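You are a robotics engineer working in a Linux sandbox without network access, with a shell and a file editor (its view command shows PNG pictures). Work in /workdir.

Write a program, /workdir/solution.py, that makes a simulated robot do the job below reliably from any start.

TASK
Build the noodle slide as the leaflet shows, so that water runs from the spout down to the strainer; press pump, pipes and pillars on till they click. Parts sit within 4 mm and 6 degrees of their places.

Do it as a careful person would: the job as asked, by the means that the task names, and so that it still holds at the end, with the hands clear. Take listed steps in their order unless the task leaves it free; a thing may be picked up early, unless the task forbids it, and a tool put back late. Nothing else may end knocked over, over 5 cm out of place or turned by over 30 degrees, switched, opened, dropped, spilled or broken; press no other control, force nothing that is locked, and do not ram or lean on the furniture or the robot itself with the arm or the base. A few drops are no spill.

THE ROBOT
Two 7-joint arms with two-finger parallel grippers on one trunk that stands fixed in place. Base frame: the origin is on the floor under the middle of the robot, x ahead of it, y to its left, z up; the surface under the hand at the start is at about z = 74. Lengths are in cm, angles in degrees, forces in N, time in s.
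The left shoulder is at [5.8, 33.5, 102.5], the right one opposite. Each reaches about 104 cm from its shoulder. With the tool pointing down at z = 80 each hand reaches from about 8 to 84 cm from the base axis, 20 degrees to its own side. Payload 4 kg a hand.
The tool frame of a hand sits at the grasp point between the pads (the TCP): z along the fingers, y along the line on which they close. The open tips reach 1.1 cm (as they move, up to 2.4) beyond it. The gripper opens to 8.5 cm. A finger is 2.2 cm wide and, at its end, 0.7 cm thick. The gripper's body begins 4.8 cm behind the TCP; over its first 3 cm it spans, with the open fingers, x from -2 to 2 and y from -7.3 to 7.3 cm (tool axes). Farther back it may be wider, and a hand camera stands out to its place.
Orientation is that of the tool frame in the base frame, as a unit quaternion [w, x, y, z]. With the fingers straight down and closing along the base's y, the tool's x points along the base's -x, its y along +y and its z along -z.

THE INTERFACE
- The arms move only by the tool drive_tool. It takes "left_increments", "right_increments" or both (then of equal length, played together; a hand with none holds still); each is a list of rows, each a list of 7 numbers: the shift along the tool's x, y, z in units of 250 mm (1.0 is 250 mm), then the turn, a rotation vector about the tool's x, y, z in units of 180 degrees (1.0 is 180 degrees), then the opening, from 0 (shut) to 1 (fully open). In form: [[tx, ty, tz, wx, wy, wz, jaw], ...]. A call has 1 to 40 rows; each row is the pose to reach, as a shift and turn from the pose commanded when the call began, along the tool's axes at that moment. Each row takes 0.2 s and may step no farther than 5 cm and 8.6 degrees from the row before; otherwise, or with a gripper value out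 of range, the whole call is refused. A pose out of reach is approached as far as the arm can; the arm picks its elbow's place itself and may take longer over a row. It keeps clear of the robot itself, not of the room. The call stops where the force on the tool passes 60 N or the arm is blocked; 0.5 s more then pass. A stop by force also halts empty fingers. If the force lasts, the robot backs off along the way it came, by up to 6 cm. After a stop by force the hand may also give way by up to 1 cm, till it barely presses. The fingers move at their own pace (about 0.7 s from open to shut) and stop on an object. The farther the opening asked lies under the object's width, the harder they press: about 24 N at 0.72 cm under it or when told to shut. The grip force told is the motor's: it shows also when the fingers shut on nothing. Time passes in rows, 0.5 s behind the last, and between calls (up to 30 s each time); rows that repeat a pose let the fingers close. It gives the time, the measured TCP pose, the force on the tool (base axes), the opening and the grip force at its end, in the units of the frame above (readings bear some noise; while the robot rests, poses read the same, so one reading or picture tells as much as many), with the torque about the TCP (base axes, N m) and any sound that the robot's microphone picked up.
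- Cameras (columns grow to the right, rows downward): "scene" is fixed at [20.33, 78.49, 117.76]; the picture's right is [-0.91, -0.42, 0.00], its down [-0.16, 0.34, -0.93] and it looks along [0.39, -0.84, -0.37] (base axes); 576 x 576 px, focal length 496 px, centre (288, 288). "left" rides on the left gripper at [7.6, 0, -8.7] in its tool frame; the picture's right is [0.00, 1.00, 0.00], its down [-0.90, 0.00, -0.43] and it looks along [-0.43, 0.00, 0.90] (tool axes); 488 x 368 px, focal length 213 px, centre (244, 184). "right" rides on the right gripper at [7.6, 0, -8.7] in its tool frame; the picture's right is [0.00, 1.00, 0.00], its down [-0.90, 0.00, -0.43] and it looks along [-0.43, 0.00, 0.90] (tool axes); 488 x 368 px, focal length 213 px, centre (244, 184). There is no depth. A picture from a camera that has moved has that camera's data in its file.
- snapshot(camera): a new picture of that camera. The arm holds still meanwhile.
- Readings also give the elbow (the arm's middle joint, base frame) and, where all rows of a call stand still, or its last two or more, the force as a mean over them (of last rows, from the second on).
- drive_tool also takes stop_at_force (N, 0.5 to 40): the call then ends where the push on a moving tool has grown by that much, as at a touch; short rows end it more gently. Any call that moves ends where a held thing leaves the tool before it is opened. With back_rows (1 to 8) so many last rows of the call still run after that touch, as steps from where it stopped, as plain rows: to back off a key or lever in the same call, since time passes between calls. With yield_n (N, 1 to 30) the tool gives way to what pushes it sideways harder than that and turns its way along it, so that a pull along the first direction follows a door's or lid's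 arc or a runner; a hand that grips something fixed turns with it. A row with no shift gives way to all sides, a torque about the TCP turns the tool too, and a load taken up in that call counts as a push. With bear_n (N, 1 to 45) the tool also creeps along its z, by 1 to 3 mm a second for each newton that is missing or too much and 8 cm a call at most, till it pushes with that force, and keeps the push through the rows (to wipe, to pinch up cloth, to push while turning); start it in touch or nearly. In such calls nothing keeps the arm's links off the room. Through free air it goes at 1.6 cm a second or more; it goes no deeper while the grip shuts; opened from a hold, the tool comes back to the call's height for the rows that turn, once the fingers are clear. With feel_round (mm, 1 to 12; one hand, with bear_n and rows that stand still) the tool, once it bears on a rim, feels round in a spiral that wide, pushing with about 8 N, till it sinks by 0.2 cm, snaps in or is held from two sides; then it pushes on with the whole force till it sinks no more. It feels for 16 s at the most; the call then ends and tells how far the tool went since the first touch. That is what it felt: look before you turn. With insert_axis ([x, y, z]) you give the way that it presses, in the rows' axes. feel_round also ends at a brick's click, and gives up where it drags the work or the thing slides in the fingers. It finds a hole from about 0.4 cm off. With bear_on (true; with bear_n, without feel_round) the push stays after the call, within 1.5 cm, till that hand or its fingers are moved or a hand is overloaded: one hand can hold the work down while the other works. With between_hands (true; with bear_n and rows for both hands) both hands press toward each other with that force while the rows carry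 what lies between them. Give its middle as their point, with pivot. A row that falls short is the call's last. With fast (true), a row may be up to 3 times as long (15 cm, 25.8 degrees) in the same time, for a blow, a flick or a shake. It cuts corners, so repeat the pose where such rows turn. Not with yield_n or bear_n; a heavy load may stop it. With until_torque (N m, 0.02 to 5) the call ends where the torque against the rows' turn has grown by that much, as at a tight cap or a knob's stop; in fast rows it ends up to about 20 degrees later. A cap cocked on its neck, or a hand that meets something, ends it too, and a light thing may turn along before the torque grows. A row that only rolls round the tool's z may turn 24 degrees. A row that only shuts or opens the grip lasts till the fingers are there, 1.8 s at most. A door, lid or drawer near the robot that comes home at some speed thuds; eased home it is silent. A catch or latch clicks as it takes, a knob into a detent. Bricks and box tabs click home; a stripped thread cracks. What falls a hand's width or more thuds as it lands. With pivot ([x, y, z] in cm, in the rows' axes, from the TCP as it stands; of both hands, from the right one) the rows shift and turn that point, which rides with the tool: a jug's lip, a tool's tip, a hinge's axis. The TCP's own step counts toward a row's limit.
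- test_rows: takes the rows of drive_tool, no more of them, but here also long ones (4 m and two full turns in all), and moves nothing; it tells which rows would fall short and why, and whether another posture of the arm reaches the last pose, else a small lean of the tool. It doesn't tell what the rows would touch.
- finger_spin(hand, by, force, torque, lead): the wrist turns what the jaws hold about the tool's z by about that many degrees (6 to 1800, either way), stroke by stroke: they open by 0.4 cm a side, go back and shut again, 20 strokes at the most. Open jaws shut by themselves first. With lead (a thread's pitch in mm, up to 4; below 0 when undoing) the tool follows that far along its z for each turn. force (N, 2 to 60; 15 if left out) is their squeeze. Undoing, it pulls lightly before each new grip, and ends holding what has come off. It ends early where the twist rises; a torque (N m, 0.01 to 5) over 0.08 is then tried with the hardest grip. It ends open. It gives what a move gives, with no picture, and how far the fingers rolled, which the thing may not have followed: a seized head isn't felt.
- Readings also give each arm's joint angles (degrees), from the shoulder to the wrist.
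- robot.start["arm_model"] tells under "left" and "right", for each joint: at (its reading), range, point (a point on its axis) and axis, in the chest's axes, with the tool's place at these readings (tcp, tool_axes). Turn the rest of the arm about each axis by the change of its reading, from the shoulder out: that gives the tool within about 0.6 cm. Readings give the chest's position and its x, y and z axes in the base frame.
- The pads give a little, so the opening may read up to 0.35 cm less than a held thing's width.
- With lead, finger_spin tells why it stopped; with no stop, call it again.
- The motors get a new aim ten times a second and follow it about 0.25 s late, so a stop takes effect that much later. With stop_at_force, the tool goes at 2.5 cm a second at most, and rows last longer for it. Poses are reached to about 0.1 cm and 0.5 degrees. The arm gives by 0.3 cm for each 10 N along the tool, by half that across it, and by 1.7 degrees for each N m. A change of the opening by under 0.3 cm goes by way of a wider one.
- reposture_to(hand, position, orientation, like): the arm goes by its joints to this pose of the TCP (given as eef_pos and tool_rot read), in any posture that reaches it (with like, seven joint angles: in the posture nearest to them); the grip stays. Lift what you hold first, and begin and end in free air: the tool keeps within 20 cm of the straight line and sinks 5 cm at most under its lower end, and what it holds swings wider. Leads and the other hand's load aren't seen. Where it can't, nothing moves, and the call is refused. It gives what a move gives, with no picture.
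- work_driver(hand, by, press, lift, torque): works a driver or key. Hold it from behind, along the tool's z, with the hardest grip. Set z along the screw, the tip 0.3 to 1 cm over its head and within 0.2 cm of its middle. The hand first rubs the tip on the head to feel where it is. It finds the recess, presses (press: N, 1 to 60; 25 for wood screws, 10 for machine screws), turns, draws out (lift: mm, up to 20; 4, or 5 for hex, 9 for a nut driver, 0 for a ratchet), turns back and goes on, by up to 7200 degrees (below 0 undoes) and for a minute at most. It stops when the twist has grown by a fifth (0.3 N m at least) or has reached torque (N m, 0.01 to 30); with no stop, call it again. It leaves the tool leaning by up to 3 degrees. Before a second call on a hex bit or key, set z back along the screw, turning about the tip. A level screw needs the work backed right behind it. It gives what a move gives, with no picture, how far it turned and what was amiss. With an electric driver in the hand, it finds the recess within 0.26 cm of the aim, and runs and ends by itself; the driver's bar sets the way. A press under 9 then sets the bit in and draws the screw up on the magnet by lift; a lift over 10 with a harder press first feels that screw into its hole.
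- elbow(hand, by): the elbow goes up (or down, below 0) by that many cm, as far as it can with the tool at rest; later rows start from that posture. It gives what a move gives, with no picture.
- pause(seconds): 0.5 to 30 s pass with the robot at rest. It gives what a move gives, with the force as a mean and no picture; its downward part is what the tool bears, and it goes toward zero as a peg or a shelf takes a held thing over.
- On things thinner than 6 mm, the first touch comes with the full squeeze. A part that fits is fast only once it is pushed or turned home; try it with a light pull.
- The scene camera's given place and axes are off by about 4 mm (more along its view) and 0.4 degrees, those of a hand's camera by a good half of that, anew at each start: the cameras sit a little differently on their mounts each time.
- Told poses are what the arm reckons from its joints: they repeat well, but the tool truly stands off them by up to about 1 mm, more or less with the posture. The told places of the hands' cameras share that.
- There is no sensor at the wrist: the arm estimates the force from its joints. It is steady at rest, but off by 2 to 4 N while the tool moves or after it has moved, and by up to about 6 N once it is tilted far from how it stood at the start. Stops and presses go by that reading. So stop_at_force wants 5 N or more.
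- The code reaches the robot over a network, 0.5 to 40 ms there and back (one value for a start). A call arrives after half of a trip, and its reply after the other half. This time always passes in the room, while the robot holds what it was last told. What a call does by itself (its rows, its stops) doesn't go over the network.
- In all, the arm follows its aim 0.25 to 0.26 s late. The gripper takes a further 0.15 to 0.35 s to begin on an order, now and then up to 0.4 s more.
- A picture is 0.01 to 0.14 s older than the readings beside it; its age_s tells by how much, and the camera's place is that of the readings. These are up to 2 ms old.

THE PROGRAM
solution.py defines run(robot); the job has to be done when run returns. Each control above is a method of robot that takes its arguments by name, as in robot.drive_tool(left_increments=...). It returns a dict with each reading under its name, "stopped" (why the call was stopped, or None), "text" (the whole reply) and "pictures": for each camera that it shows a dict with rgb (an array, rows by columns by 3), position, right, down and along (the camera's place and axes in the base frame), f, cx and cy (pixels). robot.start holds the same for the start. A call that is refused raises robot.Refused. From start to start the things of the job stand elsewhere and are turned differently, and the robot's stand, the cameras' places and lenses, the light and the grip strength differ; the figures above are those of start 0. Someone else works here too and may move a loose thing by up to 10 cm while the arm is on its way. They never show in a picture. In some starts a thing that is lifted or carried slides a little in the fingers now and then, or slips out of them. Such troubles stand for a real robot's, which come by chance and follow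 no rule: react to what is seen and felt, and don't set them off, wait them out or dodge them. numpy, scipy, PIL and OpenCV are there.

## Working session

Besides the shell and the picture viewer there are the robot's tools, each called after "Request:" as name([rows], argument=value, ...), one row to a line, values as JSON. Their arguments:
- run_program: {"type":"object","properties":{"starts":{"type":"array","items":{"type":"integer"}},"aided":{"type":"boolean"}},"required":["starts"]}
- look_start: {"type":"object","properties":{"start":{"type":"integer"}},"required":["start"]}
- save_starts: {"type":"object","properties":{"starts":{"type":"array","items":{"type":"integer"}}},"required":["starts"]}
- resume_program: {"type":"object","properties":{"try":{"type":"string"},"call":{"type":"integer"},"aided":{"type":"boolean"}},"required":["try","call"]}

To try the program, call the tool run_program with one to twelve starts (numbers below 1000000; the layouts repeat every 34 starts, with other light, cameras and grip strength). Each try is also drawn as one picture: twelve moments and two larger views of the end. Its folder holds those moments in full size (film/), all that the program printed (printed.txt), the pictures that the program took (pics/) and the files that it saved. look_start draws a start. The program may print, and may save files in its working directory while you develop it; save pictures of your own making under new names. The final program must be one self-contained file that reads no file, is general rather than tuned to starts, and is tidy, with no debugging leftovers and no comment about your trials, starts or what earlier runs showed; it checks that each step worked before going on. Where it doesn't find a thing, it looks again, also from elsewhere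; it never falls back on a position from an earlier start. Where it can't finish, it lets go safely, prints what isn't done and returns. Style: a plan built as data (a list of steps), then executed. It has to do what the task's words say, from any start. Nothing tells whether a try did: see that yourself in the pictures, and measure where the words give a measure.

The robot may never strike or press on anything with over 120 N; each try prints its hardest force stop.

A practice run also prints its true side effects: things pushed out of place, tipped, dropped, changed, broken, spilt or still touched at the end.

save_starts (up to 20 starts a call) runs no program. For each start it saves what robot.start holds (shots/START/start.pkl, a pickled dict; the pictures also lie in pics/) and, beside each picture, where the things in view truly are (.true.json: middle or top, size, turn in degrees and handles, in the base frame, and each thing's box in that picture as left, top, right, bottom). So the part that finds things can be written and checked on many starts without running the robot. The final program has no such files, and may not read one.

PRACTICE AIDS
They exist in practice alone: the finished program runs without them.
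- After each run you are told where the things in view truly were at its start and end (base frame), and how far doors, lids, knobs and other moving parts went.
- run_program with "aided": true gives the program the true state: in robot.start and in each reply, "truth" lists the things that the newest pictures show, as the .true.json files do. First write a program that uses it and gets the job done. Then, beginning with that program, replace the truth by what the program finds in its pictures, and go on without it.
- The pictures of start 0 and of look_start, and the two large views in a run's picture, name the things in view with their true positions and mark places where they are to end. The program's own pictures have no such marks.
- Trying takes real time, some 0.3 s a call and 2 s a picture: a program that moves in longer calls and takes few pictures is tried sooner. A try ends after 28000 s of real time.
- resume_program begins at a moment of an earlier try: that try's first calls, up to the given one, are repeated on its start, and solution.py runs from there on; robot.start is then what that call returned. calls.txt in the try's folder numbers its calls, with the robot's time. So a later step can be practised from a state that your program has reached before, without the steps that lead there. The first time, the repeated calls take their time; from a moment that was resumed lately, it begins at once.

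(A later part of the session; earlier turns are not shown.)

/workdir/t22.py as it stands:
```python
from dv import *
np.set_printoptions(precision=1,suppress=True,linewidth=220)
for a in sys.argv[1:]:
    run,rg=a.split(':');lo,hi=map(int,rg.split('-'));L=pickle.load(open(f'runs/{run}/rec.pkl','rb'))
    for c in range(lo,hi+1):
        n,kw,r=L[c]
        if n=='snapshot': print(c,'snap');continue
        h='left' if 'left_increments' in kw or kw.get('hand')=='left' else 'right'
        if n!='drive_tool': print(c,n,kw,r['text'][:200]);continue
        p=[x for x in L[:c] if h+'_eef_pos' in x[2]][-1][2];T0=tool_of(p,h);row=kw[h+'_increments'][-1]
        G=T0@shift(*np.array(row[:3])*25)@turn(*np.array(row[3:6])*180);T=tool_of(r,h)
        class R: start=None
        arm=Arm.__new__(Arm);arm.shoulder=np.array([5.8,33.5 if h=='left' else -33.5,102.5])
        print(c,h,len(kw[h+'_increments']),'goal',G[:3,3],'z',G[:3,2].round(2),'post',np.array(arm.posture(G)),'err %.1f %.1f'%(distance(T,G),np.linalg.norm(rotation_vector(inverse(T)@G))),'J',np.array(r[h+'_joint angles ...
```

Request:
run_program(starts=[10], aided=true)

```text
start 10: the program ran to its end; ended at 532 s after 335 calls; force stops 0; side effects: none; picture: runs/019_start10/film.png
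truly, at the start (base frame, cm): green chute middle [39.1, 34.7, 76.4], turned 113.0 degrees; green chute middle [49.8, 26.0, 76.4], turned 90.0 degrees; green chute middle [57.2, 28.2, 76.4], turned -84.0 degrees; green chute middle [71.8, 34.3, 76.4], turned -30.0 degrees; blue filter sleeve middle [37.3, -46.7, 75.4], turned -114.0 degrees; water spout middle [30.9, 1.0, 75.6], turned 157.0 degrees; noodle strainer middle [48.7, -24.1, 76.0], turned 166.0 degrees; red relish pot middle [58.2, -49.9, 76.0], turned -157.0 degrees; red relish pot middle [37.1, -38.4, 76.0], turned -49.0 degrees; red pillar middle [62.4, -30.1, 82.4], turned -60.0 degrees; yellow pillar middle [52.3, -32.6, 80.4], turned 18.0 degrees; blue pillar middle [33.1, -26.9, 78.4], turned -53.0 degrees; white pillar middle [70.7, -34.6, 76.4], turned -7.0 degrees; little white pump middle [31.9, -7.3, 76.4], turned -101.0 degrees; long green pipe middle [63.1, -39.1, 79.9], turned -122.0 degrees; short brown pipe middle [75.9, -39.1, 78.3], turned 15.0 degrees
truly, at the end (base frame, cm): green chute middle [39.1, 34.7, 76.4], turned 113.0 degrees; green chute middle [49.8, 26.0, 76.4], turned 90.0 degrees; green chute middle [57.2, 28.2, 76.4], turned -84.0 degrees; green chute middle [71.8, 34.3, 76.4], turned -30.0 degrees; blue filter sleeve middle [47.0, 1.5, 76.0], turned -97.0 degrees; water spout middle [30.9, 1.0, 75.6], turned 157.0 degrees; noodle strainer middle [42.3, 6.5, 76.6], turned 72.0 degrees; red relish pot middle [55.0, -3.4, 76.6], turned -46.0 degrees; red relish pot middle [49.3, -5.6, 76.6], turned 17.0 degrees; red pillar middle [62.4, -30.0, 82.4], turned -63.0 degrees; yellow pillar middle [52.3, -32.6, 80.4], turned 18.0 degrees; blue pillar middle [33.1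, -26.9, 78.4], turned -53.0 degrees; white pillar middle [70.7, -34.6, 76.4], turned -7.0 degrees; little white pump middle [47.0, 1.5, 77.0], turned -61.0 degrees; long green pipe middle [40.6, -38.1, 79.9], turned 135.0 degrees; short brown pipe middle [75.9, -39.1, 78.3], turned 15.0 degrees
press the pump onto the round peg: the pump slipped out of the fingers
set a red pot into the near ring: the red pot slipped out of the fingers
press the green pipe onto the pump: the green pipe slipped out of the fingers
press the green pipe onto the pump: the right hand fell short of its aim
press the green pipe onto the pump: the right hand fell short of its aim
press the green pipe onto the pump: the right hand fell short of its aim
press the green pipe onto the pump: the right hand fell short of its aim
press the green pipe onto the pump: the right hand fell short of its aim
press the green pipe onto the pump: the right hand fell short of its aim
press the green pipe onto the pump: the right hand fell short of its aim
press the green pipe onto the pump: the right hand fell short of its aim
press the green pipe onto the pump: the right hand fell short of its aim
withdrawing: the right hand fell short of its aim
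not done: press the green pipe onto the pump
not done: press the white pillar onto the white peg
not done: press the blue pillar onto the blue peg
not done: press the yellow pillar onto the yellow peg
not done: press the red pillar onto the red peg
not done: set a chute on the white pillar
not done: set a chute on the blue pillar
not done: set a chute on the yellow pillar
not done: set a chute on the red pillar
not done: press the brown pipe onto the green pipe
not done: set the spout on the brown pipe, over the top chute
```

```bash
cd /workdir && awk '/TEST DROP/{f=1} f' runs/019_start10/trace.txt | grep  "TEST\|plan_detour\|set_down\|!! att\|pick ->\|check_hold" | head -26 | cut -c1-230; c=$(grep -m1 "fell short" runs/019_start10/trace.txt | sed 's/\[\([0-9]*\)\].*/\1/'); python t22.py 019_start10:$((c-8))-$((c+4)) | cut -c1-200
```

```text
[55] TEST DROP pump 4 0
[59]    !! attempt the pump slipped out of the fingers
[90]     pick ->  w3.6 hold <[ 0.09 -0.06 -0.08] yaw-0.1 lean0.3> 10s
[94]     check_hold -> ([ 0.06 -0.   -0.04 -0.13 -1.79 -0.  ] 0.52)
[110]     pick ->  w4.36 hold <[ 0.1  -0.05  0.02] yaw-0.2 lean0.2> 8s
[114]     check_hold -> ([-0.01  0.02  0.02 -0.02  0.55 -0.09] 0.52)
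[129]     pick ->  w4.92 hold <[ 0.09 -0.02  0.05] yaw-0.2 lean0.4> 8s
[130] TEST DROP red pot 5 0
[134]    !! attempt the red pot slipped out of the fingers
[163]     pick ->  w4.92 hold <[ 0.04 -0.03  0.06] yaw-0.1 lean0.3> 9s
[167]     check_hold -> ([-0.01 -0.   -0.01 -0.    0.02  0.  ] 0.64)
[172]     plan_detour -> (T(5.1 right red pot <[ 60.53 -46.2   76.19] yaw58.2 lean86.0> tilt90 o6.5 [1.  0.  2.8] 195 195) <[ 40.65 -40.1   76.19] yaw90.0 lean86.0>)  10s
[182]     pick ->  w4.88 hold <[-0.01 -0.06 -0.04] yaw0.0 lean1.0> 10s
[186]     check_hold -> ([-0.05 -0.    0.07  0.    0.04  0.07] 0.54)
[191]     set_down ->   8s
[191]     plan_detour -> (T(5.0 right red pot <[ 41.1  -40.01  76.19] yaw-77.1 lean86.0> tilt42 o6.5 [-0.94  0.    3.84] 180 150) <[ 40.65 -38.11  74.  ] yaw0.0 lean0.0>)  
[202]     pick ->  w4.96 hold <[-0.04  0.05 -0.06] yaw0.3 lean0.5> 9s
[206]     check_hold -> ([-0.06  0.01  0.06 -0.02  0.02  0.06] 0.53)
[211]     set_down ->   8s
[221]     pick ->  w4.88 hold <[0.14 0.   0.02] yaw-0.0 lean0.0> 7s
[225]     check_hold -> ([-0.02 -0.    0.01 -0.04  0.04  0.04] 0.55)
[241]     pick ->  w7.68 hold <[ 0.19 -0.02  0.04] yaw-0.2 lean0.2> 8s
[245]     check_hold -> ([-0.01  0.02 -0.01 -0.06 -0.31  0.15] 0.51)
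[260]     pick ->  w1.8 hold <[ 0.07 -0.04  0.07] yaw-0.3 lean0.3> 7s
[262] TEST DROP green pipe 2.5 25
[266]    !! attempt the green pipe slipped out of the fingers
316 right 19 goal [ 42.1 -38.9  88.8] z [-0.7  0.4 -0.6] post [ 60.8 107.   10.6] err 0.1 0.3 J [-19.8  57.   -4.2  69.4  -8.2 106.3 -12.4] E [ 39.  -45.5 125.4] 
317 right 3 goal [ 42.1 -38.9  81.9] z [-0.7  0.4 -0.6] post [ 60.7 100.4   9.3] err 0.0 0.1 J [-19.6  63.3  -3.7  69.6  -7.8 100.1 -11.1] E [ 41.2 -46.1 121.4] 
318 snap
319 right 1 goal [ 42.  -38.9  80.5] z [-0.7  0.4 -0.6] post [60.7 99.   9. ] err 0.1 0.1 J [-19.6  64.8  -3.6  69.2  -7.8  99.  -10.8] E [ 41.7 -46.3 120.4] 
320 right 10 goal [ 42.1 -38.9  78.2] z [-0.7  0.4 -0.6] post [61.  97.4  8.7] err 0.8 0.1 J [-19.5  66.3  -3.4  69.   -7.8  97.8 -10.5] E [ 42.1 -46.4 119.4] stopped in row 10 (right hand): the force
321 right 3 goal [ 42.1 -38.9  79. ] z [-0.7  0.4 -0.6] post [60.9 98.1  8.9] err 0.0 0.0 J [-19.5  66.3  -3.4  69.   -7.8  97.8 -10.5] E [ 42.1 -46.4 119.4] 
322 right 5 goal [ 47.  -41.8  83.1] z [-0.7  0.4 -0.6] post [ 66.2 112.1  10.6] err 0.1 0.1 J [-20.   69.   -2.9  52.3  -7.8 111.7 -11.6] E [ 42.7 -46.9 117.6] 
323 snap
324 right 5 goal [ 46.9 -41.8  96.1] z [-0.7  0.4 -0.6] post [ 67.2 125.2  13.5] err 5.9 0.7 J [-24.8  64.  -15.7  51.3  -1.6 117.3 -18.8] E [ 40.  -49.3 121.1] 
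325 right 2 goal [ 47.  -41.8  96. ] z [-0.7  0.4 -0.6] post [ 67.1 124.6  12.9] err 5.1 0.8 J [-25.   63.1 -15.7  51.6  -2.  117.3 -19.1] E [ 39.7 -49.3 121.6] 
326 right 2 goal [ 47.  -41.8  96. ] z [-0.7  0.4 -0.6] post [ 67.  123.8  13.3] err 4.7 0.5 J [-25.   62.5 -15.7  51.6  -2.  117.4 -19.1] E [ 39.5 -49.2 122. ] 
327 right 2 goal [ 47.  -41.9  96. ] z [-0.7  0.4 -0.6] post [ 66.9 123.5  13.1] err 4.1 0.4 J [-25.   61.9 -15.8  51.6  -2.1 117.6 -19.2] E [ 39.3 -49.1 122.5] 
328 right 2 goal [ 47.1 -41.9  96. ] z [-0.7  0.4 -0.6] post [ 66.9 123.2  13.1] err 3.7 0.9 J [-25.4  61.2 -15.9  51.8  -2.5 117.4 -19.2] E [ 39.  -49.3 122.9] 
```

```bash
cd /workdir; ls; ls dev; wc -l dev/*.py; cat mk.sh; cat dev/rec.py; cat ed.py
```

```text
chk.py
close.pkl
dev
dev_016
dv.py
e.py
ed.py
fake.py
lab_start.pkl
mk.sh
mont.py
mount0.pkl
o1.txt
pics
runs
shots
solution.py
start0
t1.py
t10.py
t11.py
t12.py
t13.py
t14.py
t15.py
t16.py
t17.py
t18.py
t19.py
t2.py
t20.py
t21.py
t22.py
t23.py
t24.py
t25.py
t26.py
t27.py
t28.py
t29.py
t3.py
t30.py
t31.py
t32.py
t33.py
t4.py
t5.py
t6.py
t7.py
t8.py
t9.py
util.py
v
base.py
e1.py
e2.py
e3.py
e4.py
e5.py
e6.py
p1_shapes.py
p2_kit.py
p3_sight.py
p4_search.py
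p5_arm.py
p6_scene.py
p7_plan.py
p8_build.py
rec.py
   69 dev/base.py
   19 dev/e1.py
   54 dev/e2.py
   34 dev/e3.py
   42 dev/e4.py
   19 dev/e5.py
   13 dev/e6.py
  147 dev/p1_shapes.py
  157 dev/p2_kit.py
  253 dev/p3_sight.py
   84 dev/p4_search.py
  145 dev/p5_arm.py
  208 dev/p6_scene.py
  181 dev/p7_plan.py
  271 dev/p8_build.py
   82 dev/rec.py
 1778 total
#!/bin/bash
cd /workdir; cat dev/p1_shapes.py dev/p2_kit.py dev/p3_sight.py dev/p4_search.py dev/p5_arm.py dev/p6_scene.py dev/p7_plan.py dev/p8_build.py > solution.py
[ "$1" = final ] || cat dev/rec.py >> solution.py
python -c "import solution" && wc -l solution.py


import pickle, time, traceback
np.set_printoptions(precision=2, suppress=True, linewidth=200)
TRACE = []
class Recorder:
    def __init__(s, robot):
        s._r = robot; s.start = robot.start; s.Refused = robot.Refused; s.log = [('start', {}, s._pack(robot.start))]
    def _pack(s, rep):
        rep = dict(rep)
        if rep.get('pictures'):
            rep['pictures'] = {c: {**p, 'rgb': cv2.imencode('.png', np.asarray(p['rgb']))[1].tobytes()} for c, p in rep['pictures'].items()}
        return rep
    def __getattr__(s, name):
        def call(**kw):
            rep = getattr(s._r, name)(**kw); s.log.append((name, kw, s._pack(rep)))
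            opts = {k: v for k, v in kw.items() if not k.endswith('increments') and k not in ('camera', 'insert_axis')}
            if name == 'drive_tool' and (opts or rep.get('stopped') or rep.get('heard')):
                h = 'left' if 'left_increments' in kw else 'right'
                say(f"      {opts} -> {rep.get(h + '_eef_pos')} F{rep.get(h + '_force')} w{rep.get(h + '_grip_width')} {(rep.get('stopped') or '')[:70]} {rep.get('heard') or ''}")
            return rep
        return call
def say(*a): TRACE.append(f'[{len(REC.log) - 1}] ' + ' '.join(map(str, a)))
def show(v):
    if isinstance(v, np.ndarray) and v.shape == (4, 4): return f'<{v[:3, 3]} yaw{heading(v):.1f} lean{lean(v):.1f}>'
    if isinstance(v, Transfer): return f'T({v.cost:.1f} {v.arm.name} {v.part.kind.name} {show(v.part.pose)} tilt{lean(v.grip.pose @ DOWN):.0f} o{v.grip.opening:.1f} {v.grip.pose[:3, 3]} {v.pick_spin} {v.place_spin})'
    if isinstance(v, Step): return v.text
    if isinstance(v, Part): return v.kind.name
    if isinstance(v, Arm): return v.name
    if isinstance(v, (tuple, list)): return '(' + ' '.join(map(show, v)) + ')'
    if isinstance(v, (float, np.floating)): return f'{v:.2f}'
    if isinstance(v, (Picture, Builder, Scene)): return ''
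    return str(v)
def spy(owner, name, before=False, after=None):
    get, put = (owner.get, owner.__setitem__) if isinstance(owner, dict) else (lambda n: getattr(owner, n, None), lambda n, v: setattr(owner, n, v))
    f = get(name)
    if f is None: return
    def g(*a, **k):
        if before: say(name, *map(show, a))
        t = time.time()
        try: r = f(*a, **k)
        except Setback as e:
            say('   !!', name, e); raise
        if not before or r is not None or after: say('   ', name, '->', show(r) if r is not None else '', after(*a) if after else '', f'{time.time() - t:.0f}s' if time.time() - t > 3 else '')
        return r
    put(name, g)
spy(Builder, 'attempt', True)
spy(Builder, 'look_again', True)
spy(Arm, 'unwind', after=lambda a: a.joints)
spy(Scene, 'misfit')
spy(Builder, 'fit_part')
spy(Builder, 'pick', True, lambda b, t, *a: f'w{t.arm.width} hold {show(t.grip.pose @ t.arm.hold) if t.arm.held else None}')
spy(Builder, 'set_down')
_mh = Builder.measure_hold
def measure_hold(b, arm, picture):
    old = arm.hold; r = _mh(b, arm, picture); d = arm.hold @ inverse(old)
    say('    check_hold -> (' + str(np.r_[d[:3, 3], rotation_vector(d)]), '%.2f)' % fit(arm.held.kind.mesh, [picture], lambda x: [inverse(picture.pose) @ arm.tool @ arm.hold], [1])[1]); return r
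Builder.measure_hold = measure_hold
DROPS = {'green pipe': [(2.5, 25)], 'blue pillar': [(2.5, 38)], 'red pillar': [(2.5, 20)], 'brown pipe': [(2.5, 30)], 'chute': [(4, 0), (6, 0)], 'pump': [(4, 0)], 'red pot': [(5, 0)], 'spout': [(5, 0)]}
_pick = Builder.pick
def pick(b, t):
    _pick(b, t); arm = t.arm
    if DROPS.get(t.part.kind.name):
        h, tilt = DROPS[t.part.kind.name].pop(0); a = np.random.default_rng(int(abs(arm.tool[0, 3]) * 100)).uniform(0, 6.28)
        T = shift(z=h) @ arm.tool; arm.move([arm.leaned(T)])
        if tilt: arm.move([turned_about(arm.tool, apply(arm.tool @ arm.hold, (0, 0, 0)), (tilt * np.cos(a), tilt * np.sin(a), 0))])
        say('TEST DROP', t.part.kind.name, h, tilt); arm.open(); arm.drive([shift(z=6) @ arm.tool]); arm.shut()
Builder.pick = pick
spy(Builder, 'seat', after=lambda b, arm, step, spin: 'gap %.2f' % (arm.tool - b.scene.basin @ step.place @ turn(z=spin) @ inverse(arm.hold))[2, 3])
spy(globals(), 'plan_detour')
spy(Scene, 'relocate', after=lambda s, p, *a: p.kind.name + show(p.pose))
spy(Scene, 'track_basin', after=lambda s, *a: show(s.basin))
spy(Scene, 'calibrate', after=lambda s, arms, p: show(s.basin) + str(arms[0].mount) + str(arms[1].mount))
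spy(Scene, 'find_parts', after=lambda s, *a: ' '.join(f'{p.kind.name}:{None if p.pose is None else p.pose[:2, 3].round(1)}' for p in s.loose()))
_run = run
def run(robot):
    global REC
    REC = Recorder(robot)
    try: _run(REC)
    except BaseException: say(traceback.format_exc()); raise
    finally:
        pickle.dump(REC.log, open('rec.pkl', 'wb')); open('trace.txt', 'w').write('\n'.join(TRACE) + '\n')
def sub(f,*pairs):
    f='/workdir/dev/'+f+'.py' if '.' not in f else f
    s=open(f).read()
    for a,b in zip(pairs[::2],pairs[1::2]):
        assert a in s,(f,a);s=s.replace(a,b)
    open(f,'w').write(s)
```

```bash
cd /workdir; cat dev/p6*.py dev/p7*.py
```

```text
# ---------------------------------------------------------------- what stands where

Match = namedtuple("Match", "quality pose")
SURE = 0.09
TABLE_X, TABLE_Y = (-25, 38), (-54, 52)


def judged(mesh, pose, support, pictures, others):
    """The pose with its quality; that a part lies on its side needs more proof than that it stands."""
    share, views = cover(mesh, pose, pictures, others)
    return Match(support * share * views / (views + 0.3) / (1.6 if is_fallen(pose) else 1), pose)


def matched(mesh, pose, pictures, others):
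    """The pose fitted to the pictures by sliding it, and how well it then agrees with them."""
    backs = [inverse(picture.pose) for picture in pictures]
    x, support = fit(mesh, pictures, lambda x: backs @ slid(pose, x), (0.6, 0.6, 10), others)
    return judged(mesh, slid(pose, x), support, pictures, others)


def best(matches):
    return max(matches, key=lambda match: match.quality)


class Part:
    """pose is None while it isn't known where the part is; step is the step that has seated it."""

    def __init__(self, kind):
        self.kind, self.pose, self.step = kind, None, None


class Scene:
    """table is the point that the searches centre on: straight ahead at first, then where the basin was found."""

    def __init__(self):
        self.basin, self.leaflet = None, None
        self.table = np.array([58.0, 0.0, TABLE])
        self.parts = [Part(kind) for kind in KIT]

    def solids(self, without=None):
        things = [(BASIN, self.basin), (LEAFLET, self.leaflet)] + [(p.kind.mesh, p.pose) for p in self.parts if p is not without]
        return [(mesh, pose) for mesh, pose in things if pose is not None]

    def points(self, without=None):
        return np.float32(np.concatenate([[self.table]] + [apply(pose, mesh.points) for mesh, pose in self.solids(without)]))

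    def loose(self, kind=None):
        return [part for part in self.parts if part.step is None and kind in (None, part.kind)]

    def undone(self):
        return [step for step in PLAN if not any(part.step is step for part in self.parts)]

    def in_basin(self, points, margin=0.0):
        return (np.abs(apply(inverse(self.basin), points)[..., :2]) < np.add((14.0, 14.8), margin)).all(-1)

    def table_places(self, pitch):
        """Points on the table and on the basin's floor, before the leaflet."""
        places = lattice(self.table[0] + TABLE_X, self.table[1] + TABLE_Y, pitch, TABLE)
        places[self.in_basin(places), 2] += FLOOR
        if self.leaflet is None:
            return places
        behind = apply(inverse(self.leaflet), places)
        return places[(behind[:, 0] < 0) | (np.abs(behind[:, 1]) > 21)]

    def places_round(self, part, count):
        places = self.table_places(0.7)
        return places[np.argsort(np.linalg.norm(places - apply(part.pose, part.kind.mesh.middle), axis=1))[:count]]

    def set_basin(self, pose):
        self.table = pose[:3, 3] if self.basin is None else self.table
        self.basin = pose
        for part in self.parts:
            if part.step:
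                part.pose = pose @ part.step.place

    def landmarks(self):
        """The basin's marks with the parts that are fast on it, as one mesh, and all that may hide them."""
        fast = [part for part in self.parts if part.step and part.step.clicks]
        mesh = Mesh(*mark_pieces(), *[(apply(p.step.place, p.kind.mesh.corners), p.kind.mesh.colours) for p in fast])
        return mesh, [(other, pose) for other, pose in self.solids() if not any(pose is part.pose for part in fast)]

    def find_basin(self, pictures):
        """Returns whether it was found."""
        mesh = self.landmarks()[0]
        poses = placings(np.eye(4), lattice((35, 85), (-30, 30), 1.0, TABLE), np.arange(-30, 31, 5))
        found = best([matched(mesh, pose, pictures, []) for pose in proposals(mesh, pictures, poses, 5, [], 3)])
        if found.quality > SURE:
            self.set_basin(found.pose)
        return found.quality > SURE

    def track_basin(self, pictures):
        """Follows the small shifts that pressing gives the basin. Returns whether it was seen."""
        mesh, others = self.landmarks()
        backs = [inverse(picture.pose) for picture in pictures]
        x, support = fit_with_jumps(mesh, pictures, lambda x: backs @ slid(self.basin, x), (0.2, 0.2, 0.3), (0.4, 0.4, 0), others)
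        if support > 0.18:
            self.set_basin(slid(self.basin, x))
        return support > 0.18

    def calibrate(self, arms, pictures):
        """Fits both cameras' mounts and the basin's place together."""
        hands = [[arm.mount is picture.mount for arm in arms].index(True) for picture in pictures]

        def views_of(x):
            return [inverse(picture.told @ twist(x[6 * hand:])) @ slid(self.basin, x[12:]) for picture, hand in zip(pictures, hands)]

        x, _ = fit(MARKS, pictures, views_of, ([0.2] * 3 + [0.3] * 3) * 2 + [0.5, 0.5, 1], self.solids()[1:], (5, 3, 2, 1.5))
        arms[0].mount[:], arms[1].mount[:] = x[:6], x[6:12]
        self.set_basin(slid(self.basin, x[12:]))

    def find_leaflet(self, pictures):
        x, y = self.table[:2]
        poses = placings(np.eye(4), lattice((x + 15, x + 38), (y - 20, y + 20), 1.0, TABLE), np.arange(-24, 25, 4))
        self.leaflet = proposals(LEAFLET_PRINT, pictures, poses, 4, [], 1)[0]

    def search(self, part, pictures, places, count=4):
        """The best match for the part standing upright at one of the places."""
        kind, others = part.kind, self.solids(part)
        poses = placings(np.eye(4), places[::3], np.arange(0, 180, 15)) if kind is CHUTE else placings(np.eye(4), places, [0])
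        yaws = {CHUTE: (0, 180), SPOUT: range(0, 360, 24)}.get(kind, (0, 30, 60) if kind.period else (0,))
        return best([matched(kind.mesh, pose @ turn(z=yaw), pictures, others)
                     for yaw, pose in itertools.product(yaws, proposals(kind.mesh, pictures, poses, 12, others, count))])

    def search_fallen(self, part, pictures, places, count):
        """The best match for the part lying on its side at one of the places."""
        kind, others = part.kind, self.solids(part)
        poses = placings(kind.fallen, places[::2], np.arange(0, 360, 10))
        return best([matched(kind.mesh, slid(pose, (0, 0, yaw)), pictures, others)
                     for yaw, pose in itertools.product((0, -7, 7), proposals(kind.mesh, pictures, poses, 8, others, count))])

    def find_parts(self, pictures):
        """Confirms the loose parts where they were, then searches for the others, ever more widely."""
        places = self.table_places(1.0)

        def where_it_was(part):
            return [] if part.pose is None else [matched(part.kind.mesh, part.pose, pictures, self.solids(part))]

        def beside_the_basin(part):
            return [self.search(part, pictures, places[~self.in_basin(places, 1)])]

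        def anywhere(part):
            searches = [self.search] + [self.search_fallen] * (part.kind.fallen is not None)
            return [search(part, pictures, places, 12) for search in searches]

        missing = self.loose()
        for matches, enough in ((where_it_was, SURE), (beside_the_basin, 1.5 * SURE), (anywhere, SURE)):
            for part in missing:
                found = best([Match(enough, None)] + matches(part))
                part.pose = found.pose
            missing = [part for part in missing if part.pose is None]

    def find_toppled(self, pictures):
        """Tells standing from lying for the loose parts that look much the same either way."""
        for part in self.loose():
            if part.pose is not None and part.kind.fallen is not None:
                places = self.places_round(part, 300)
                part.pose = best([matched(part.kind.mesh, part.pose, pictures, self.solids(part)),
                                  self.search(part, pictures, places, 2), self.search_fallen(part, pictures, places, 2)]).pose

    def refit(self, part, picture, yaw, spread, jumps):
        """The part's match after sliding it along and across the direction yaw and turning it."""
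        mesh, others, back = part.kind.mesh, self.solids(part), inverse(picture.pose)
        axes = turn(z=yaw)[:3, :3]
        x, support = fit_with_jumps(mesh, [picture], lambda x: [back @ slid(part.pose, axes @ x)], spread, jumps, others)
        return judged(mesh, slid(part.pose, axes @ x), support, [picture], others)

    def relocate(self, part, picture):
        """Refits a loose part in the picture; where it isn't at its place, searches round about."""
        found = self.refit(part, picture, heading(part.pose), (0.4, 0.4, 6), (0.5, 0.3, 0))
        if found.quality < 2 * SURE and lean(part.pose) < 5 and part.pose[2, 3] < TABLE + 1:
            other = self.search(part, [picture], self.places_round(part, 1100))
            if other.quality > 1.5 * max(found.quality, SURE) and (distance(other.pose, found.pose) > 1 or found.quality < SURE):
                found = other
        part.pose = part.kind.alike(found.pose, part.pose) if found.quality > 0.7 * SURE else None

    def is_gone(self, part, pictures):
        share, views = cover(part.kind.mesh, part.pose, pictures, self.solids(part))
        return views > 0.5 and share < 0.25

    def follow_parts(self, target, picture):
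        """Refits the target and any other loose part in view that has been moved."""
        for part in self.loose():
            if part is target or (part.pose is not None and self.is_gone(part, [picture])):
                self.relocate(part, picture)

    def misfit(self, part, step, pictures):
        """The part's match near its seat, free in all six ways, and how far off that is (1 is the limit)."""
        kind, others = part.kind, self.solids(part)
        seat = kind.alike(self.basin @ step.place, part.pose)
        backs = [inverse(picture.pose) @ seat for picture in pictures]
        x, support = fit_with_jumps(kind.mesh, pictures, lambda x: backs @ twist(x), (0.15, 0.15, 0.2, 1, 1, 2),
                                    (0.4, 0.4, 0.5, 5, 5, 5 * bool(kind.period)), others)
        error = kind.alike(twist(x), np.eye(4))
        dx, dy, dz = apply(error, kind.mesh.middle * UP) - kind.mesh.middle * UP
        return (judged(kind.mesh, seat @ error, support, pictures, others),
                max(np.hypot(dx, dy) / 0.4, dz / 0.8, lean(error) / 4.5, abs(heading(error)) / 4.5))

    def review(self, pictures):
        """A part that only rests on its seat and is clearly seen off it counts as loose again."""
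        for part in self.parts:
            if part.step and not part.step.clicks and part.kind is not SLEEVE:
                found, misfit = self.misfit(part, part.step, pictures)
                if found.quality > SURE and misfit > 1.5:
                    part.step, part.pose = None, found.pose
                elif self.is_gone(part, pictures):
                    part.step, part.pose = None, None


# ---------------------------------------------------------------- choosing grips and ways

Grip = namedtuple("Grip", "cost pose opening firm")  # pose: of the tool, in the part's frame; firm: fit for pressing
Transfer = namedtuple("Transfer", "cost arm part grip pick_spin place_spin")
APPROACH = 7.0


def clearance(boxes, pose, points):
    """The least distance, up to 4 cm, from boxes at a pose to the points."""
    local = (points - np.float32(pose[:3, 3])) @ np.float32(pose[:3, :3])
    local = local[((local > boxes[:, 0].min(0) - 4) & (local < boxes[:, 1].max(0) + 4)).all(1)]
    gaps = np.maximum(np.maximum(boxes[:, :1] - local, local - boxes[:, 1:]), 0)
    return np.sqrt(np.sum(gaps ** 2, 2).min(initial=16.0))


def lowest(boxes, pose):
    return pose[2, 3] + np.minimum(boxes[:, 0] * pose[2, :3], boxes[:, 1] * pose[2, :3]).sum(1).min()


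def spins(kind):
    """The turns about its own axis after which a part looks the same."""
    return np.arange(0, 360, kind.period or 15)


def backed(pose, by=APPROACH):
    return pose @ shift(z=-by)


def upright_grips(kind):
    """(cost, pose, firm) of the grips from above, straight or leaning."""
    yaws = {CHUTE: (0, 180), SPOUT: (0, 15, -15, 30, -30, 180, 165, 195, 150, 210)}.get(kind, (0,))
    ways = [(0, 0)]
    if kind is CHUTE:
        ways += [(roll, 0) for roll in (8, -8, 16, -16)] + [(0, along) for along in (2, -2, 4, -4, 6.5, -6.5)]
    for yaw, pitch, (roll, along) in itertools.product(yaws, range(-48, 49, 6), ways):
        yield (abs(pitch) / 12 + abs(wrapped(yaw, 180)) / 60 + abs(roll) / 4 + abs(along),
               shift(along, 0, kind.height - 0.07 * along) @ turn(z=yaw) @ turn(y=pitch) @ turn(x=roll) @ DOWN, abs(along) <= 2)


def fallen_grips(kind):
    """The same for a part on its side: the finger tips reach past its axis by a bite."""
    pitches = [sign * pitch for pitch in (42, 48, 54, 66, 78, 90, 102, 114, 126) for sign in (1, -1)]
    top = kind.mesh.high[2]
    heights = {min(kind.height, 0.7 * top), 0.5 * top, min(3.6, 0.5 * top)}
    for pitch, height, bite in itertools.product(pitches, heights, (1.6, 1.1, 0.7, 0.35, 0.0)):
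        if bite + 1.1 * abs(np.cos(np.radians(pitch))) > 0.65:
            yield (abs(abs(pitch) - 46) / 12 + (max(heights) - height) / 2 + 2 * (1.6 - bite),
                   backed(shift(z=height) @ turn(y=pitch) @ DOWN, finger_tip(kind.width) - bite), False)


def grips(part, whim):
    """The ways to hold a part, the plainest first; whim shuffles them for another try."""
    kind, random = part.kind, np.random.default_rng(whim)
    ways = fallen_grips(kind) if is_fallen(part.pose) else upright_grips(kind)
    return sorted((Grip(cost + 2 * (1.5 - spare) + whim * random.random(), pose, min(kind.width + spare, FULLY_OPEN), firm)
                   for cost, pose, firm in ways for spare in (1.5, 0.7)), key=lambda grip: grip.cost)


def strain(arm, pose):
    """How awkward the pose is for the arm; infinite where it is out of reach."""
    stretch, bend, roll = arm.posture(pose)
    if not (SHORTEST_STRETCH < stretch <= LONGEST_STRETCH and 12 < bend < 110 and abs(roll) < 148
            and lean(pose @ DOWN) < 56 and pose[1, 3] * arm.side > -28):
        return np.inf
    return (max(0, abs(roll) - 110) / 30 + abs(roll) / 400 + max(0, 25 - bend) / 8
            + max(0, stretch - 70) / 2 + max(0, 40 - stretch) / 5)


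def crowding(arm, pose, boxes, ground, points):
    """How tight the hand's way to the pose is; infinite where it would touch something."""
    gap = 4.0 if lowest(boxes, pose) > ground + 0.25 else 0.0
    way = [backed(pose, by) for by in (0, 2, 4.5, APPROACH)] + [shift(z=z) @ backed(pose) for z in (4, 9, 15)]
    for step in way + [shift(z=z) @ pose for z in (3, 7)]:
        if gap < 0.25:
            return np.inf
        gap = min(gap, clearance(boxes, arm.leaned(step), points))
    return 3 * max(0, 1.6 - gap) ** 2 if gap >= 0.25 else np.inf


def best_spin(scene, arm, kind, pose, grip, points, limit=np.inf):
    """(cost, spin): the best way to have the hand at the grip on a part at this pose."""
    ground = TABLE + FLOOR * scene.in_basin(pose[:3, 3])
    boxes = hand_boxes(grip.opening)
    near = points[np.linalg.norm(points[:, :2] - pose[:2, 3], axis=1) < 36]
    choice = limit, None
    for cost, spin in sorted((strain(arm, pose @ turn(z=spin) @ grip.pose), spin) for spin in spins(kind)):
        if cost >= choice[0]:
            break
        cost += crowding(arm, pose @ turn(z=spin) @ grip.pose, boxes, ground, near)
        if cost < choice[0]:
            choice = cost, spin
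    return choice


def plan_transfer(scene, arms, parts, goal, whim=0, firm=True):
    """The easiest way to bring one of the parts to the goal in one grip, or None."""
    choice, limit = None, np.inf
    for part in parts:
        points = scene.points(part)
        for grip, arm in itertools.product(grips(part, whim), arms):
            room = limit - grip.cost
            if room <= 0:
                break
            if (firm and not grip.firm) or min(strain(arm, goal @ turn(z=spin) @ grip.pose) for spin in spins(part.kind)) >= room:
                continue
            pick, pick_spin = best_spin(scene, arm, part.kind, part.pose, grip, points, room)
            if pick_spin is not None:
                place, place_spin = best_spin(scene, arm, part.kind, goal, grip, points, room - pick)
                if place_spin is not None:
                    limit = grip.cost + pick + place
                    choice = Transfer(limit, arm, part, grip, pick_spin, place_spin)
    return choice


def stations(scene, part, rest):
    """Poses like rest in which the part could be set on free table, the roomiest first."""
    points, mesh = scene.points(part), part.kind.mesh
    places = lattice(scene.table[0] + (-17, 7), scene.table[1] + (-44, 44), 3.0, TABLE)
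    places = places[~scene.in_basin(places)]
    room = cKDTree(points[:, :2]).query(places[:, :2])[0]
    places = places[np.argsort(np.abs(places[:, 1]) / 20 - np.minimum(room, 11))]
    while len(places):
        for pose in placings(rest, places[:1], range(0, 360 if is_fallen(rest) else part.kind.period or 1, 45)):
            if clearance(np.array([(mesh.low, mesh.high)]), pose, points) > 2.5:
                yield pose
        places = places[np.linalg.norm(places - places[0], axis=1) > 7]


def plan_detour(scene, arms, parts, goal, whim):
    """(transfer, station) that sets one of the parts down where it is easier to take, else a neighbour in its way.

    A fallen part is stood up, or first laid so that it can be stood up.
    """
    def gap(other):
        return min(distance(other.pose, part.pose) for part in parts)

    def helps(mover, station):
        home, mover.pose = mover.pose, station
        if mover in parts and is_fallen(station):
            onward = plan_transfer(scene, arms, [mover], shift(*station[:2, 3], TABLE), firm=False)
        else:
            onward = plan_transfer(scene, arms, parts, goal, firm=not is_fallen(parts[0].pose))
        mover.pose = home
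        return onward

    neighbours = sorted((other for other in scene.loose() if other.pose is not None and other not in parts
                         and gap(other) < 18), key=lambda other: gap(other) - other.kind.mesh.high[2] / 3)
    fallback = None
    for mover in parts + neighbours:
        if not plan_transfer(scene, arms, [mover], mover.pose, firm=False):
            continue
        rests = [np.eye(4)] + [mover.kind.fallen] * is_fallen(mover.pose)
        for station in itertools.chain(*(itertools.islice(stations(scene, mover, rest), 40) for rest in rests)):
            transfer = plan_transfer(scene, arms, [mover], station, whim, firm=False)
            if transfer and helps(mover, station):
                return transfer, station
            if transfer and mover not in parts:
                fallback = fallback or (transfer, station)
                break
    if not fallback:
        raise Setback(f"no grip on the {parts[0].kind.name} is within reach")
    return fallback


def plan_way(arm, goal, opening, points):
    """Three legs to the goal: up, across at the least height that is clear, and down."""
    bodies, floor = [(hand_boxes(max(opening, arm.width)), np.eye(4))], TABLE + 22
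    if arm.held:
        bodies, floor = bodies + [(np.array([(arm.held.kind.mesh.low, arm.held.kind.mesh.high)]), arm.hold)], TABLE
    for height in np.arange(max(min(arm.tool[2, 3], goal[2, 3]), floor), 126, 2.0):
        start, end = (shift(z=max(height - pose[2, 3], 0)) @ pose for pose in (arm.tool, goal))
        across = [arm.leaned(start)] + arm.swing(start, end)
        dense = [across[0]] + [pose for a, b in zip(across, across[1:]) for pose in between(a, b, 2.3)]
        if all(clearance(boxes, pose @ offset, points) > 2.4 and lowest(boxes, pose @ offset) > TABLE + 2
               for pose in dense for boxes, offset in bodies):
            up, down = ([arm.leaned(pose) for pose in between(a, b, 3.0) if distance(a, b) > 0]
                        for a, b in ((arm.tool, start), (end, goal)))
            return up, across[1:], down
    raise Setback("there is no clear way")
```

```bash
cd /workdir; cat dev/p8*.py
```

```text
# ---------------------------------------------------------------- doing the steps

SURVEY = turn(z=180) @ turn(y=25) @ DOWN
CLOSE_VIEWS = ((40, 20, 26), (0, 5, 20), (-100, -10, 18))
WIDE_VIEWS = ((40, 25, 40), (-60, 25, 40))
HOVER = 2.0
TOUCH, PUSH, PRESS = 8.0, 12.0, 24.0
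TRIES = 12


class Builder:
    def __init__(self, robot):
        self.arms = [Arm(robot, "left"), Arm(robot, "right")]
        self.scene = Scene()
        self.surveys, self.calibrated = 0, False
        self.scene.find_basin([Picture(robot.start["pictures"][arm.name], arm.width, arm.mount) for arm in self.arms])

    # -------- getting about

    def travel(self, arm, goal, opening=None):
        opening = opening or arm.opening
        up, across, down = plan_way(arm, goal, opening, self.scene.points(arm.held))
        arm.move(up)
        arm.opening = opening
        arm.move(across)
        arm.move(down)

    def park(self, arm):
        rest = shift(36, 52 * arm.side, 108) @ turn(z=180 + 25 * arm.side) @ DOWN
        if distance(arm.tool, rest) > 2:
            self.travel(arm, rest)
        if arm.is_wound():
            arm.unwind()

    def make_ready(self, arm):
        """Parks the other arm, and this one too if it has to unwind."""
        for other in self.arms:
            if other is not arm or arm.is_wound():
                self.park(other)

    # -------- looking

    def survey(self):
        """Pictures of the whole table from above, each time from other places."""
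        pictures = []
        dx, dy = 5 * min(self.surveys, 1) * np.cos(2.4 * self.surveys + np.array([0, np.pi / 2]))
        self.surveys += 1
        for arm in self.arms:
            self.make_ready(arm)
            far = 30 if arm.side > 0 else -40
            for x, y in ((-8, far), (15, far), (12, 8 * arm.side), (-8, 16 * arm.side)):
                self.travel(arm, arm.leaned(shift(*self.scene.table + (x + dx, y + dy, 34)) @ SURVEY), FULLY_OPEN)
                pictures.append(arm.look())
        return pictures

    def basin_views(self, views):
        """Pictures of the basin from (yaw, slant, gap), or from as much farther as is clear."""
        pictures = []
        points, boxes = self.scene.points(), hand_boxes(FULLY_OPEN)
        for arm in self.arms[::-1]:
            self.make_ready(arm)
            for yaw, slant, nearest in views:
                for gap in range(nearest, 50, 3):
                    pose = arm.leaned(camera_pose(self.scene.basin[:3, 3], 180 + yaw * arm.side, slant, gap))
                    if min(clearance(boxes, arm.leaned(shift(z=z) @ pose), points) for z in (0, 5, 10)) > 3.5:
                        self.travel(arm, pose, FULLY_OPEN)
                        pictures.append(arm.look())
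                        break
        return pictures

    def first_look(self):
        """Finds everything on the table and calibrates the cameras on the basin."""
        pictures = self.survey()
        if self.scene.basin is None and not self.scene.find_basin(pictures):
            raise Setback("the basin isn't to be seen")
        self.scene.calibrate(self.arms, pictures)
        self.scene.find_leaflet(pictures)
        self.scene.find_parts(pictures)
        self.scene.calibrate(self.arms, pictures + self.basin_views(CLOSE_VIEWS))
        self.calibrated = True

    def look_again(self):
        pictures = self.survey()
        if not self.scene.track_basin(pictures) and not self.scene.find_basin(pictures):
            raise Setback("the basin isn't to be seen")
        self.scene.review(pictures)
        self.scene.find_parts(pictures)
        self.scene.find_toppled(pictures)

    def inspect(self):
        """A last look at the whole slide."""
        pictures = self.basin_views(WIDE_VIEWS)
        self.scene.track_basin(pictures)
        self.scene.review(pictures)

    def measure_hold(self, arm, picture):
        """Measures how the part lies in the fingers now. Returns whether it was made out."""
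        kind, view = arm.held.kind, inverse(picture.pose) @ arm.tool
        x, support = fit_with_jumps(kind.mesh, [picture], lambda x: [view @ twist(x) @ arm.hold],
                                    (0.08, 0.03, 0.04, 0.2, 0.5, 0.5), (0.35, 0, 0.35, 0, 4, 6 * (kind is SPOUT)))
        arm.hold = twist(x) @ arm.hold
        return support > 0.12

    # -------- handling

    def approach(self, arm, part, grip):
        """Brings the open fingers round the part, which has to be where it was expected."""
        expected, name = part.pose, part.kind.name
        self.make_ready(arm)
        self.travel(arm, arm.leaned(backed(expected @ grip.pose)), grip.opening)
        self.scene.follow_parts(part, arm.look())
        if part.pose is None or distance(part.pose, expected) > 1.0 or angle_between(part.pose, expected) > 12:
            raise Setback(f"the {name} isn't where it was")
        aim = part.pose @ grip.pose
        if clearance(hand_boxes(grip.opening), aim, self.scene.points(part)) < 0.05:
            raise Setback(f"something stands in the way of the {name}")
        arm.move([arm.leaned(backed(aim, APPROACH - 1))])
        if arm.drive([arm.leaned(pose) for pose in between(arm.tool, aim, 1.0)], stop_at_force=TOUCH + 1):
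            raise Setback(f"the hand touched something on its way to the {name}")
        arm.move([aim])
        if self.scene.refit(part, arm.look(), heading(expected), (0.2, 0.2, 3), (0.25, 0.25, 0)).quality < 0.35 * SURE:
            raise Setback(f"the {name} isn't where it was")

    def pick(self, transfer):
        arm, part, kind = transfer.arm, transfer.part, transfer.part.kind
        part.pose = part.pose @ turn(z=transfer.pick_spin)
        self.approach(arm, part, transfer.grip)
        arm.shut()
        if abs(arm.width - kind.width) > 0.5:
            raise Setback(f"the fingers missed the {kind.name}")
        # The pads centre the part and square its flat sides, so only its place along them is open.
        free_turn = 6 if kind is SPOUT else 0
        found = self.scene.refit(part, arm.look(), heading(arm.tool @ DOWN), (0.2, 0.1, 1 + free_turn / 2), (0.35, 0, free_turn))
        part.pose = arm.source = kind.alike(found.pose, part.pose)
        arm.held, arm.hold = part, inverse(arm.tool) @ part.pose

    def lower(self, arm, aim, depth):
        """Lowers the tool to the aim and a little beyond, till the part touches."""
        arm.move([shift(z=depth + 0.7) @ aim])
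        arm.drive(between(arm.tool, shift(z=-0.7) @ aim, 0.25), stop_at_force=TOUCH)
        arm.check_grip()

    def let_go(self, arm):
        if arm.held:
            arm.held.pose = None if arm.is_empty() else arm.tool @ arm.hold
        arm.held = None
        arm.open()
        arm.move([arm.leaned(pose) for pose in between(arm.tool, backed(arm.tool), 1.5)])

    def set_down(self, arm, pose):
        part = arm.held
        self.travel(arm, arm.leaned(shift(z=HOVER + 1) @ pose @ inverse(arm.hold)))
        self.measure_hold(arm, arm.look())
        self.lower(arm, pose @ inverse(arm.hold), 0.8)
        self.let_go(arm)
        part.pose = pose
        self.scene.relocate(part, arm.look())

    def seat(self, arm, step, spin):
        """One go at fitting the held part. Returns whether it clicked or sank to its seat."""
        def aim():
            return self.scene.basin @ step.place @ turn(z=spin) @ inverse(arm.hold)

        def gap():
            return arm.tool[2, 3] - aim()[2, 3]

        def home():
            return "snap" in arm.heard if step.clicks else gap() < min(0.55 * step.depth, 0.7)

        def bear(force, **options):
            arm.drive([arm.tool] * 8, bear_n=force, insert_axis=(-arm.tool[2, :3]).tolist(), **options)
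            arm.check_grip()

        self.travel(arm, arm.leaned(shift(z=step.depth + HOVER) @ aim()))
        picture = arm.look()
        if not self.measure_hold(arm, picture):
            raise Setback(f"the {step.kind.name} has shifted in the fingers")
        arm.held.pose = arm.tool @ arm.hold
        self.scene.track_basin([picture])
        if clearance(hand_boxes(arm.width), aim(), self.scene.points(arm.held)) < 0.1:
            raise Setback(f"the {step.kind.name} lies too crooked in the fingers")
        arm.heard = ""
        self.lower(arm, aim(), step.depth)
        if not home():
            bear(PUSH)
        if not home() and gap() > 0.55 * step.depth:
            bear(TOUCH, feel_round=5)
        if not home() and step.clicks and gap() < 0.7 * step.depth:
            bear(PRESS)
        return home()

    def free_hands(self):
        """Puts back what is held and lifts the hands clear."""
        for arm in self.arms:
            if not arm.is_empty():
                self.set_down(arm, arm.source)
            elif arm.closed or clearance(hand_boxes(arm.width), arm.tool, self.scene.points()) < 2 or arm.tool[2, 3] < TABLE + 8:
                self.let_go(arm)

    # -------- steps

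    def fit_part(self, transfer, step):
        """Picks the part, seats it and checks the seat: by its click, else by sight."""
        arm, part, scene = transfer.arm, transfer.part, self.scene
        self.pick(transfer)
        if not any(self.seat(arm, step, transfer.place_spin) for _ in range(3)):
            raise Setback(f"the {part.kind.name} doesn't go on")
        if step.clicks:
            part.step = step
        self.let_go(arm)
        pictures = [arm.look()]
        scene.track_basin(pictures)
        if not step.clicks:
            found, misfit = scene.misfit(part, step, pictures)
            if misfit > 1 or found.quality < 0.7 * SURE:
                part.pose = found.pose if found.quality > SURE else None
                raise Setback(f"the {part.kind.name} doesn't sit right")
        part.step, part.pose = step, scene.basin @ step.place

    def attempt(self, step, whim):
        """Does the step, or a detour that makes it possible."""
        parts, goal = [part for part in self.scene.loose(step.kind) if part.pose is not None], self.scene.basin @ step.place
        if not parts:
            raise Setback(f"the {step.kind.name} isn't to be seen")
        transfer = plan_transfer(self.scene, self.arms, parts, goal, whim)
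        if transfer:
            self.fit_part(transfer, step)
        else:
            transfer, station = plan_detour(self.scene, self.arms, parts, goal, whim)
            self.pick(transfer)
            self.set_down(transfer.arm, station @ turn(z=transfer.place_spin))

    def build(self):
        """Works on the first step that isn't done; after a setback it looks at everything anew."""
        tries, setbacks, unsure = Counter(), Counter(), True
        while self.scene.undone() and tries[self.scene.undone()[0].text] < TRIES:
            text = self.scene.undone()[0].text
            tries[text] += 1
            try:
                if unsure:
                    self.free_hands()
                    (self.look_again if self.calibrated else self.first_look)()
                unsure = False
                self.attempt(self.scene.undone()[0], setbacks[text] // 2)
                if not self.scene.undone():
                    self.inspect()
            except Setback as setback:
                print(f"{text}: {setback}")
                setbacks[text] += 1
                unsure = True

    def withdraw(self):
        """Leaves both hands empty and clear of the slide."""
        for _ in range(3):
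            try:
                self.free_hands()
                for arm in self.arms:
                    self.park(arm)
                return
            except Setback as setback:
                print(f"withdrawing: {setback}")


def run(robot):
    builder = Builder(robot)
    builder.build()
    builder.withdraw()
    for step in builder.scene.undone():
        print("not done:", step.text)
```

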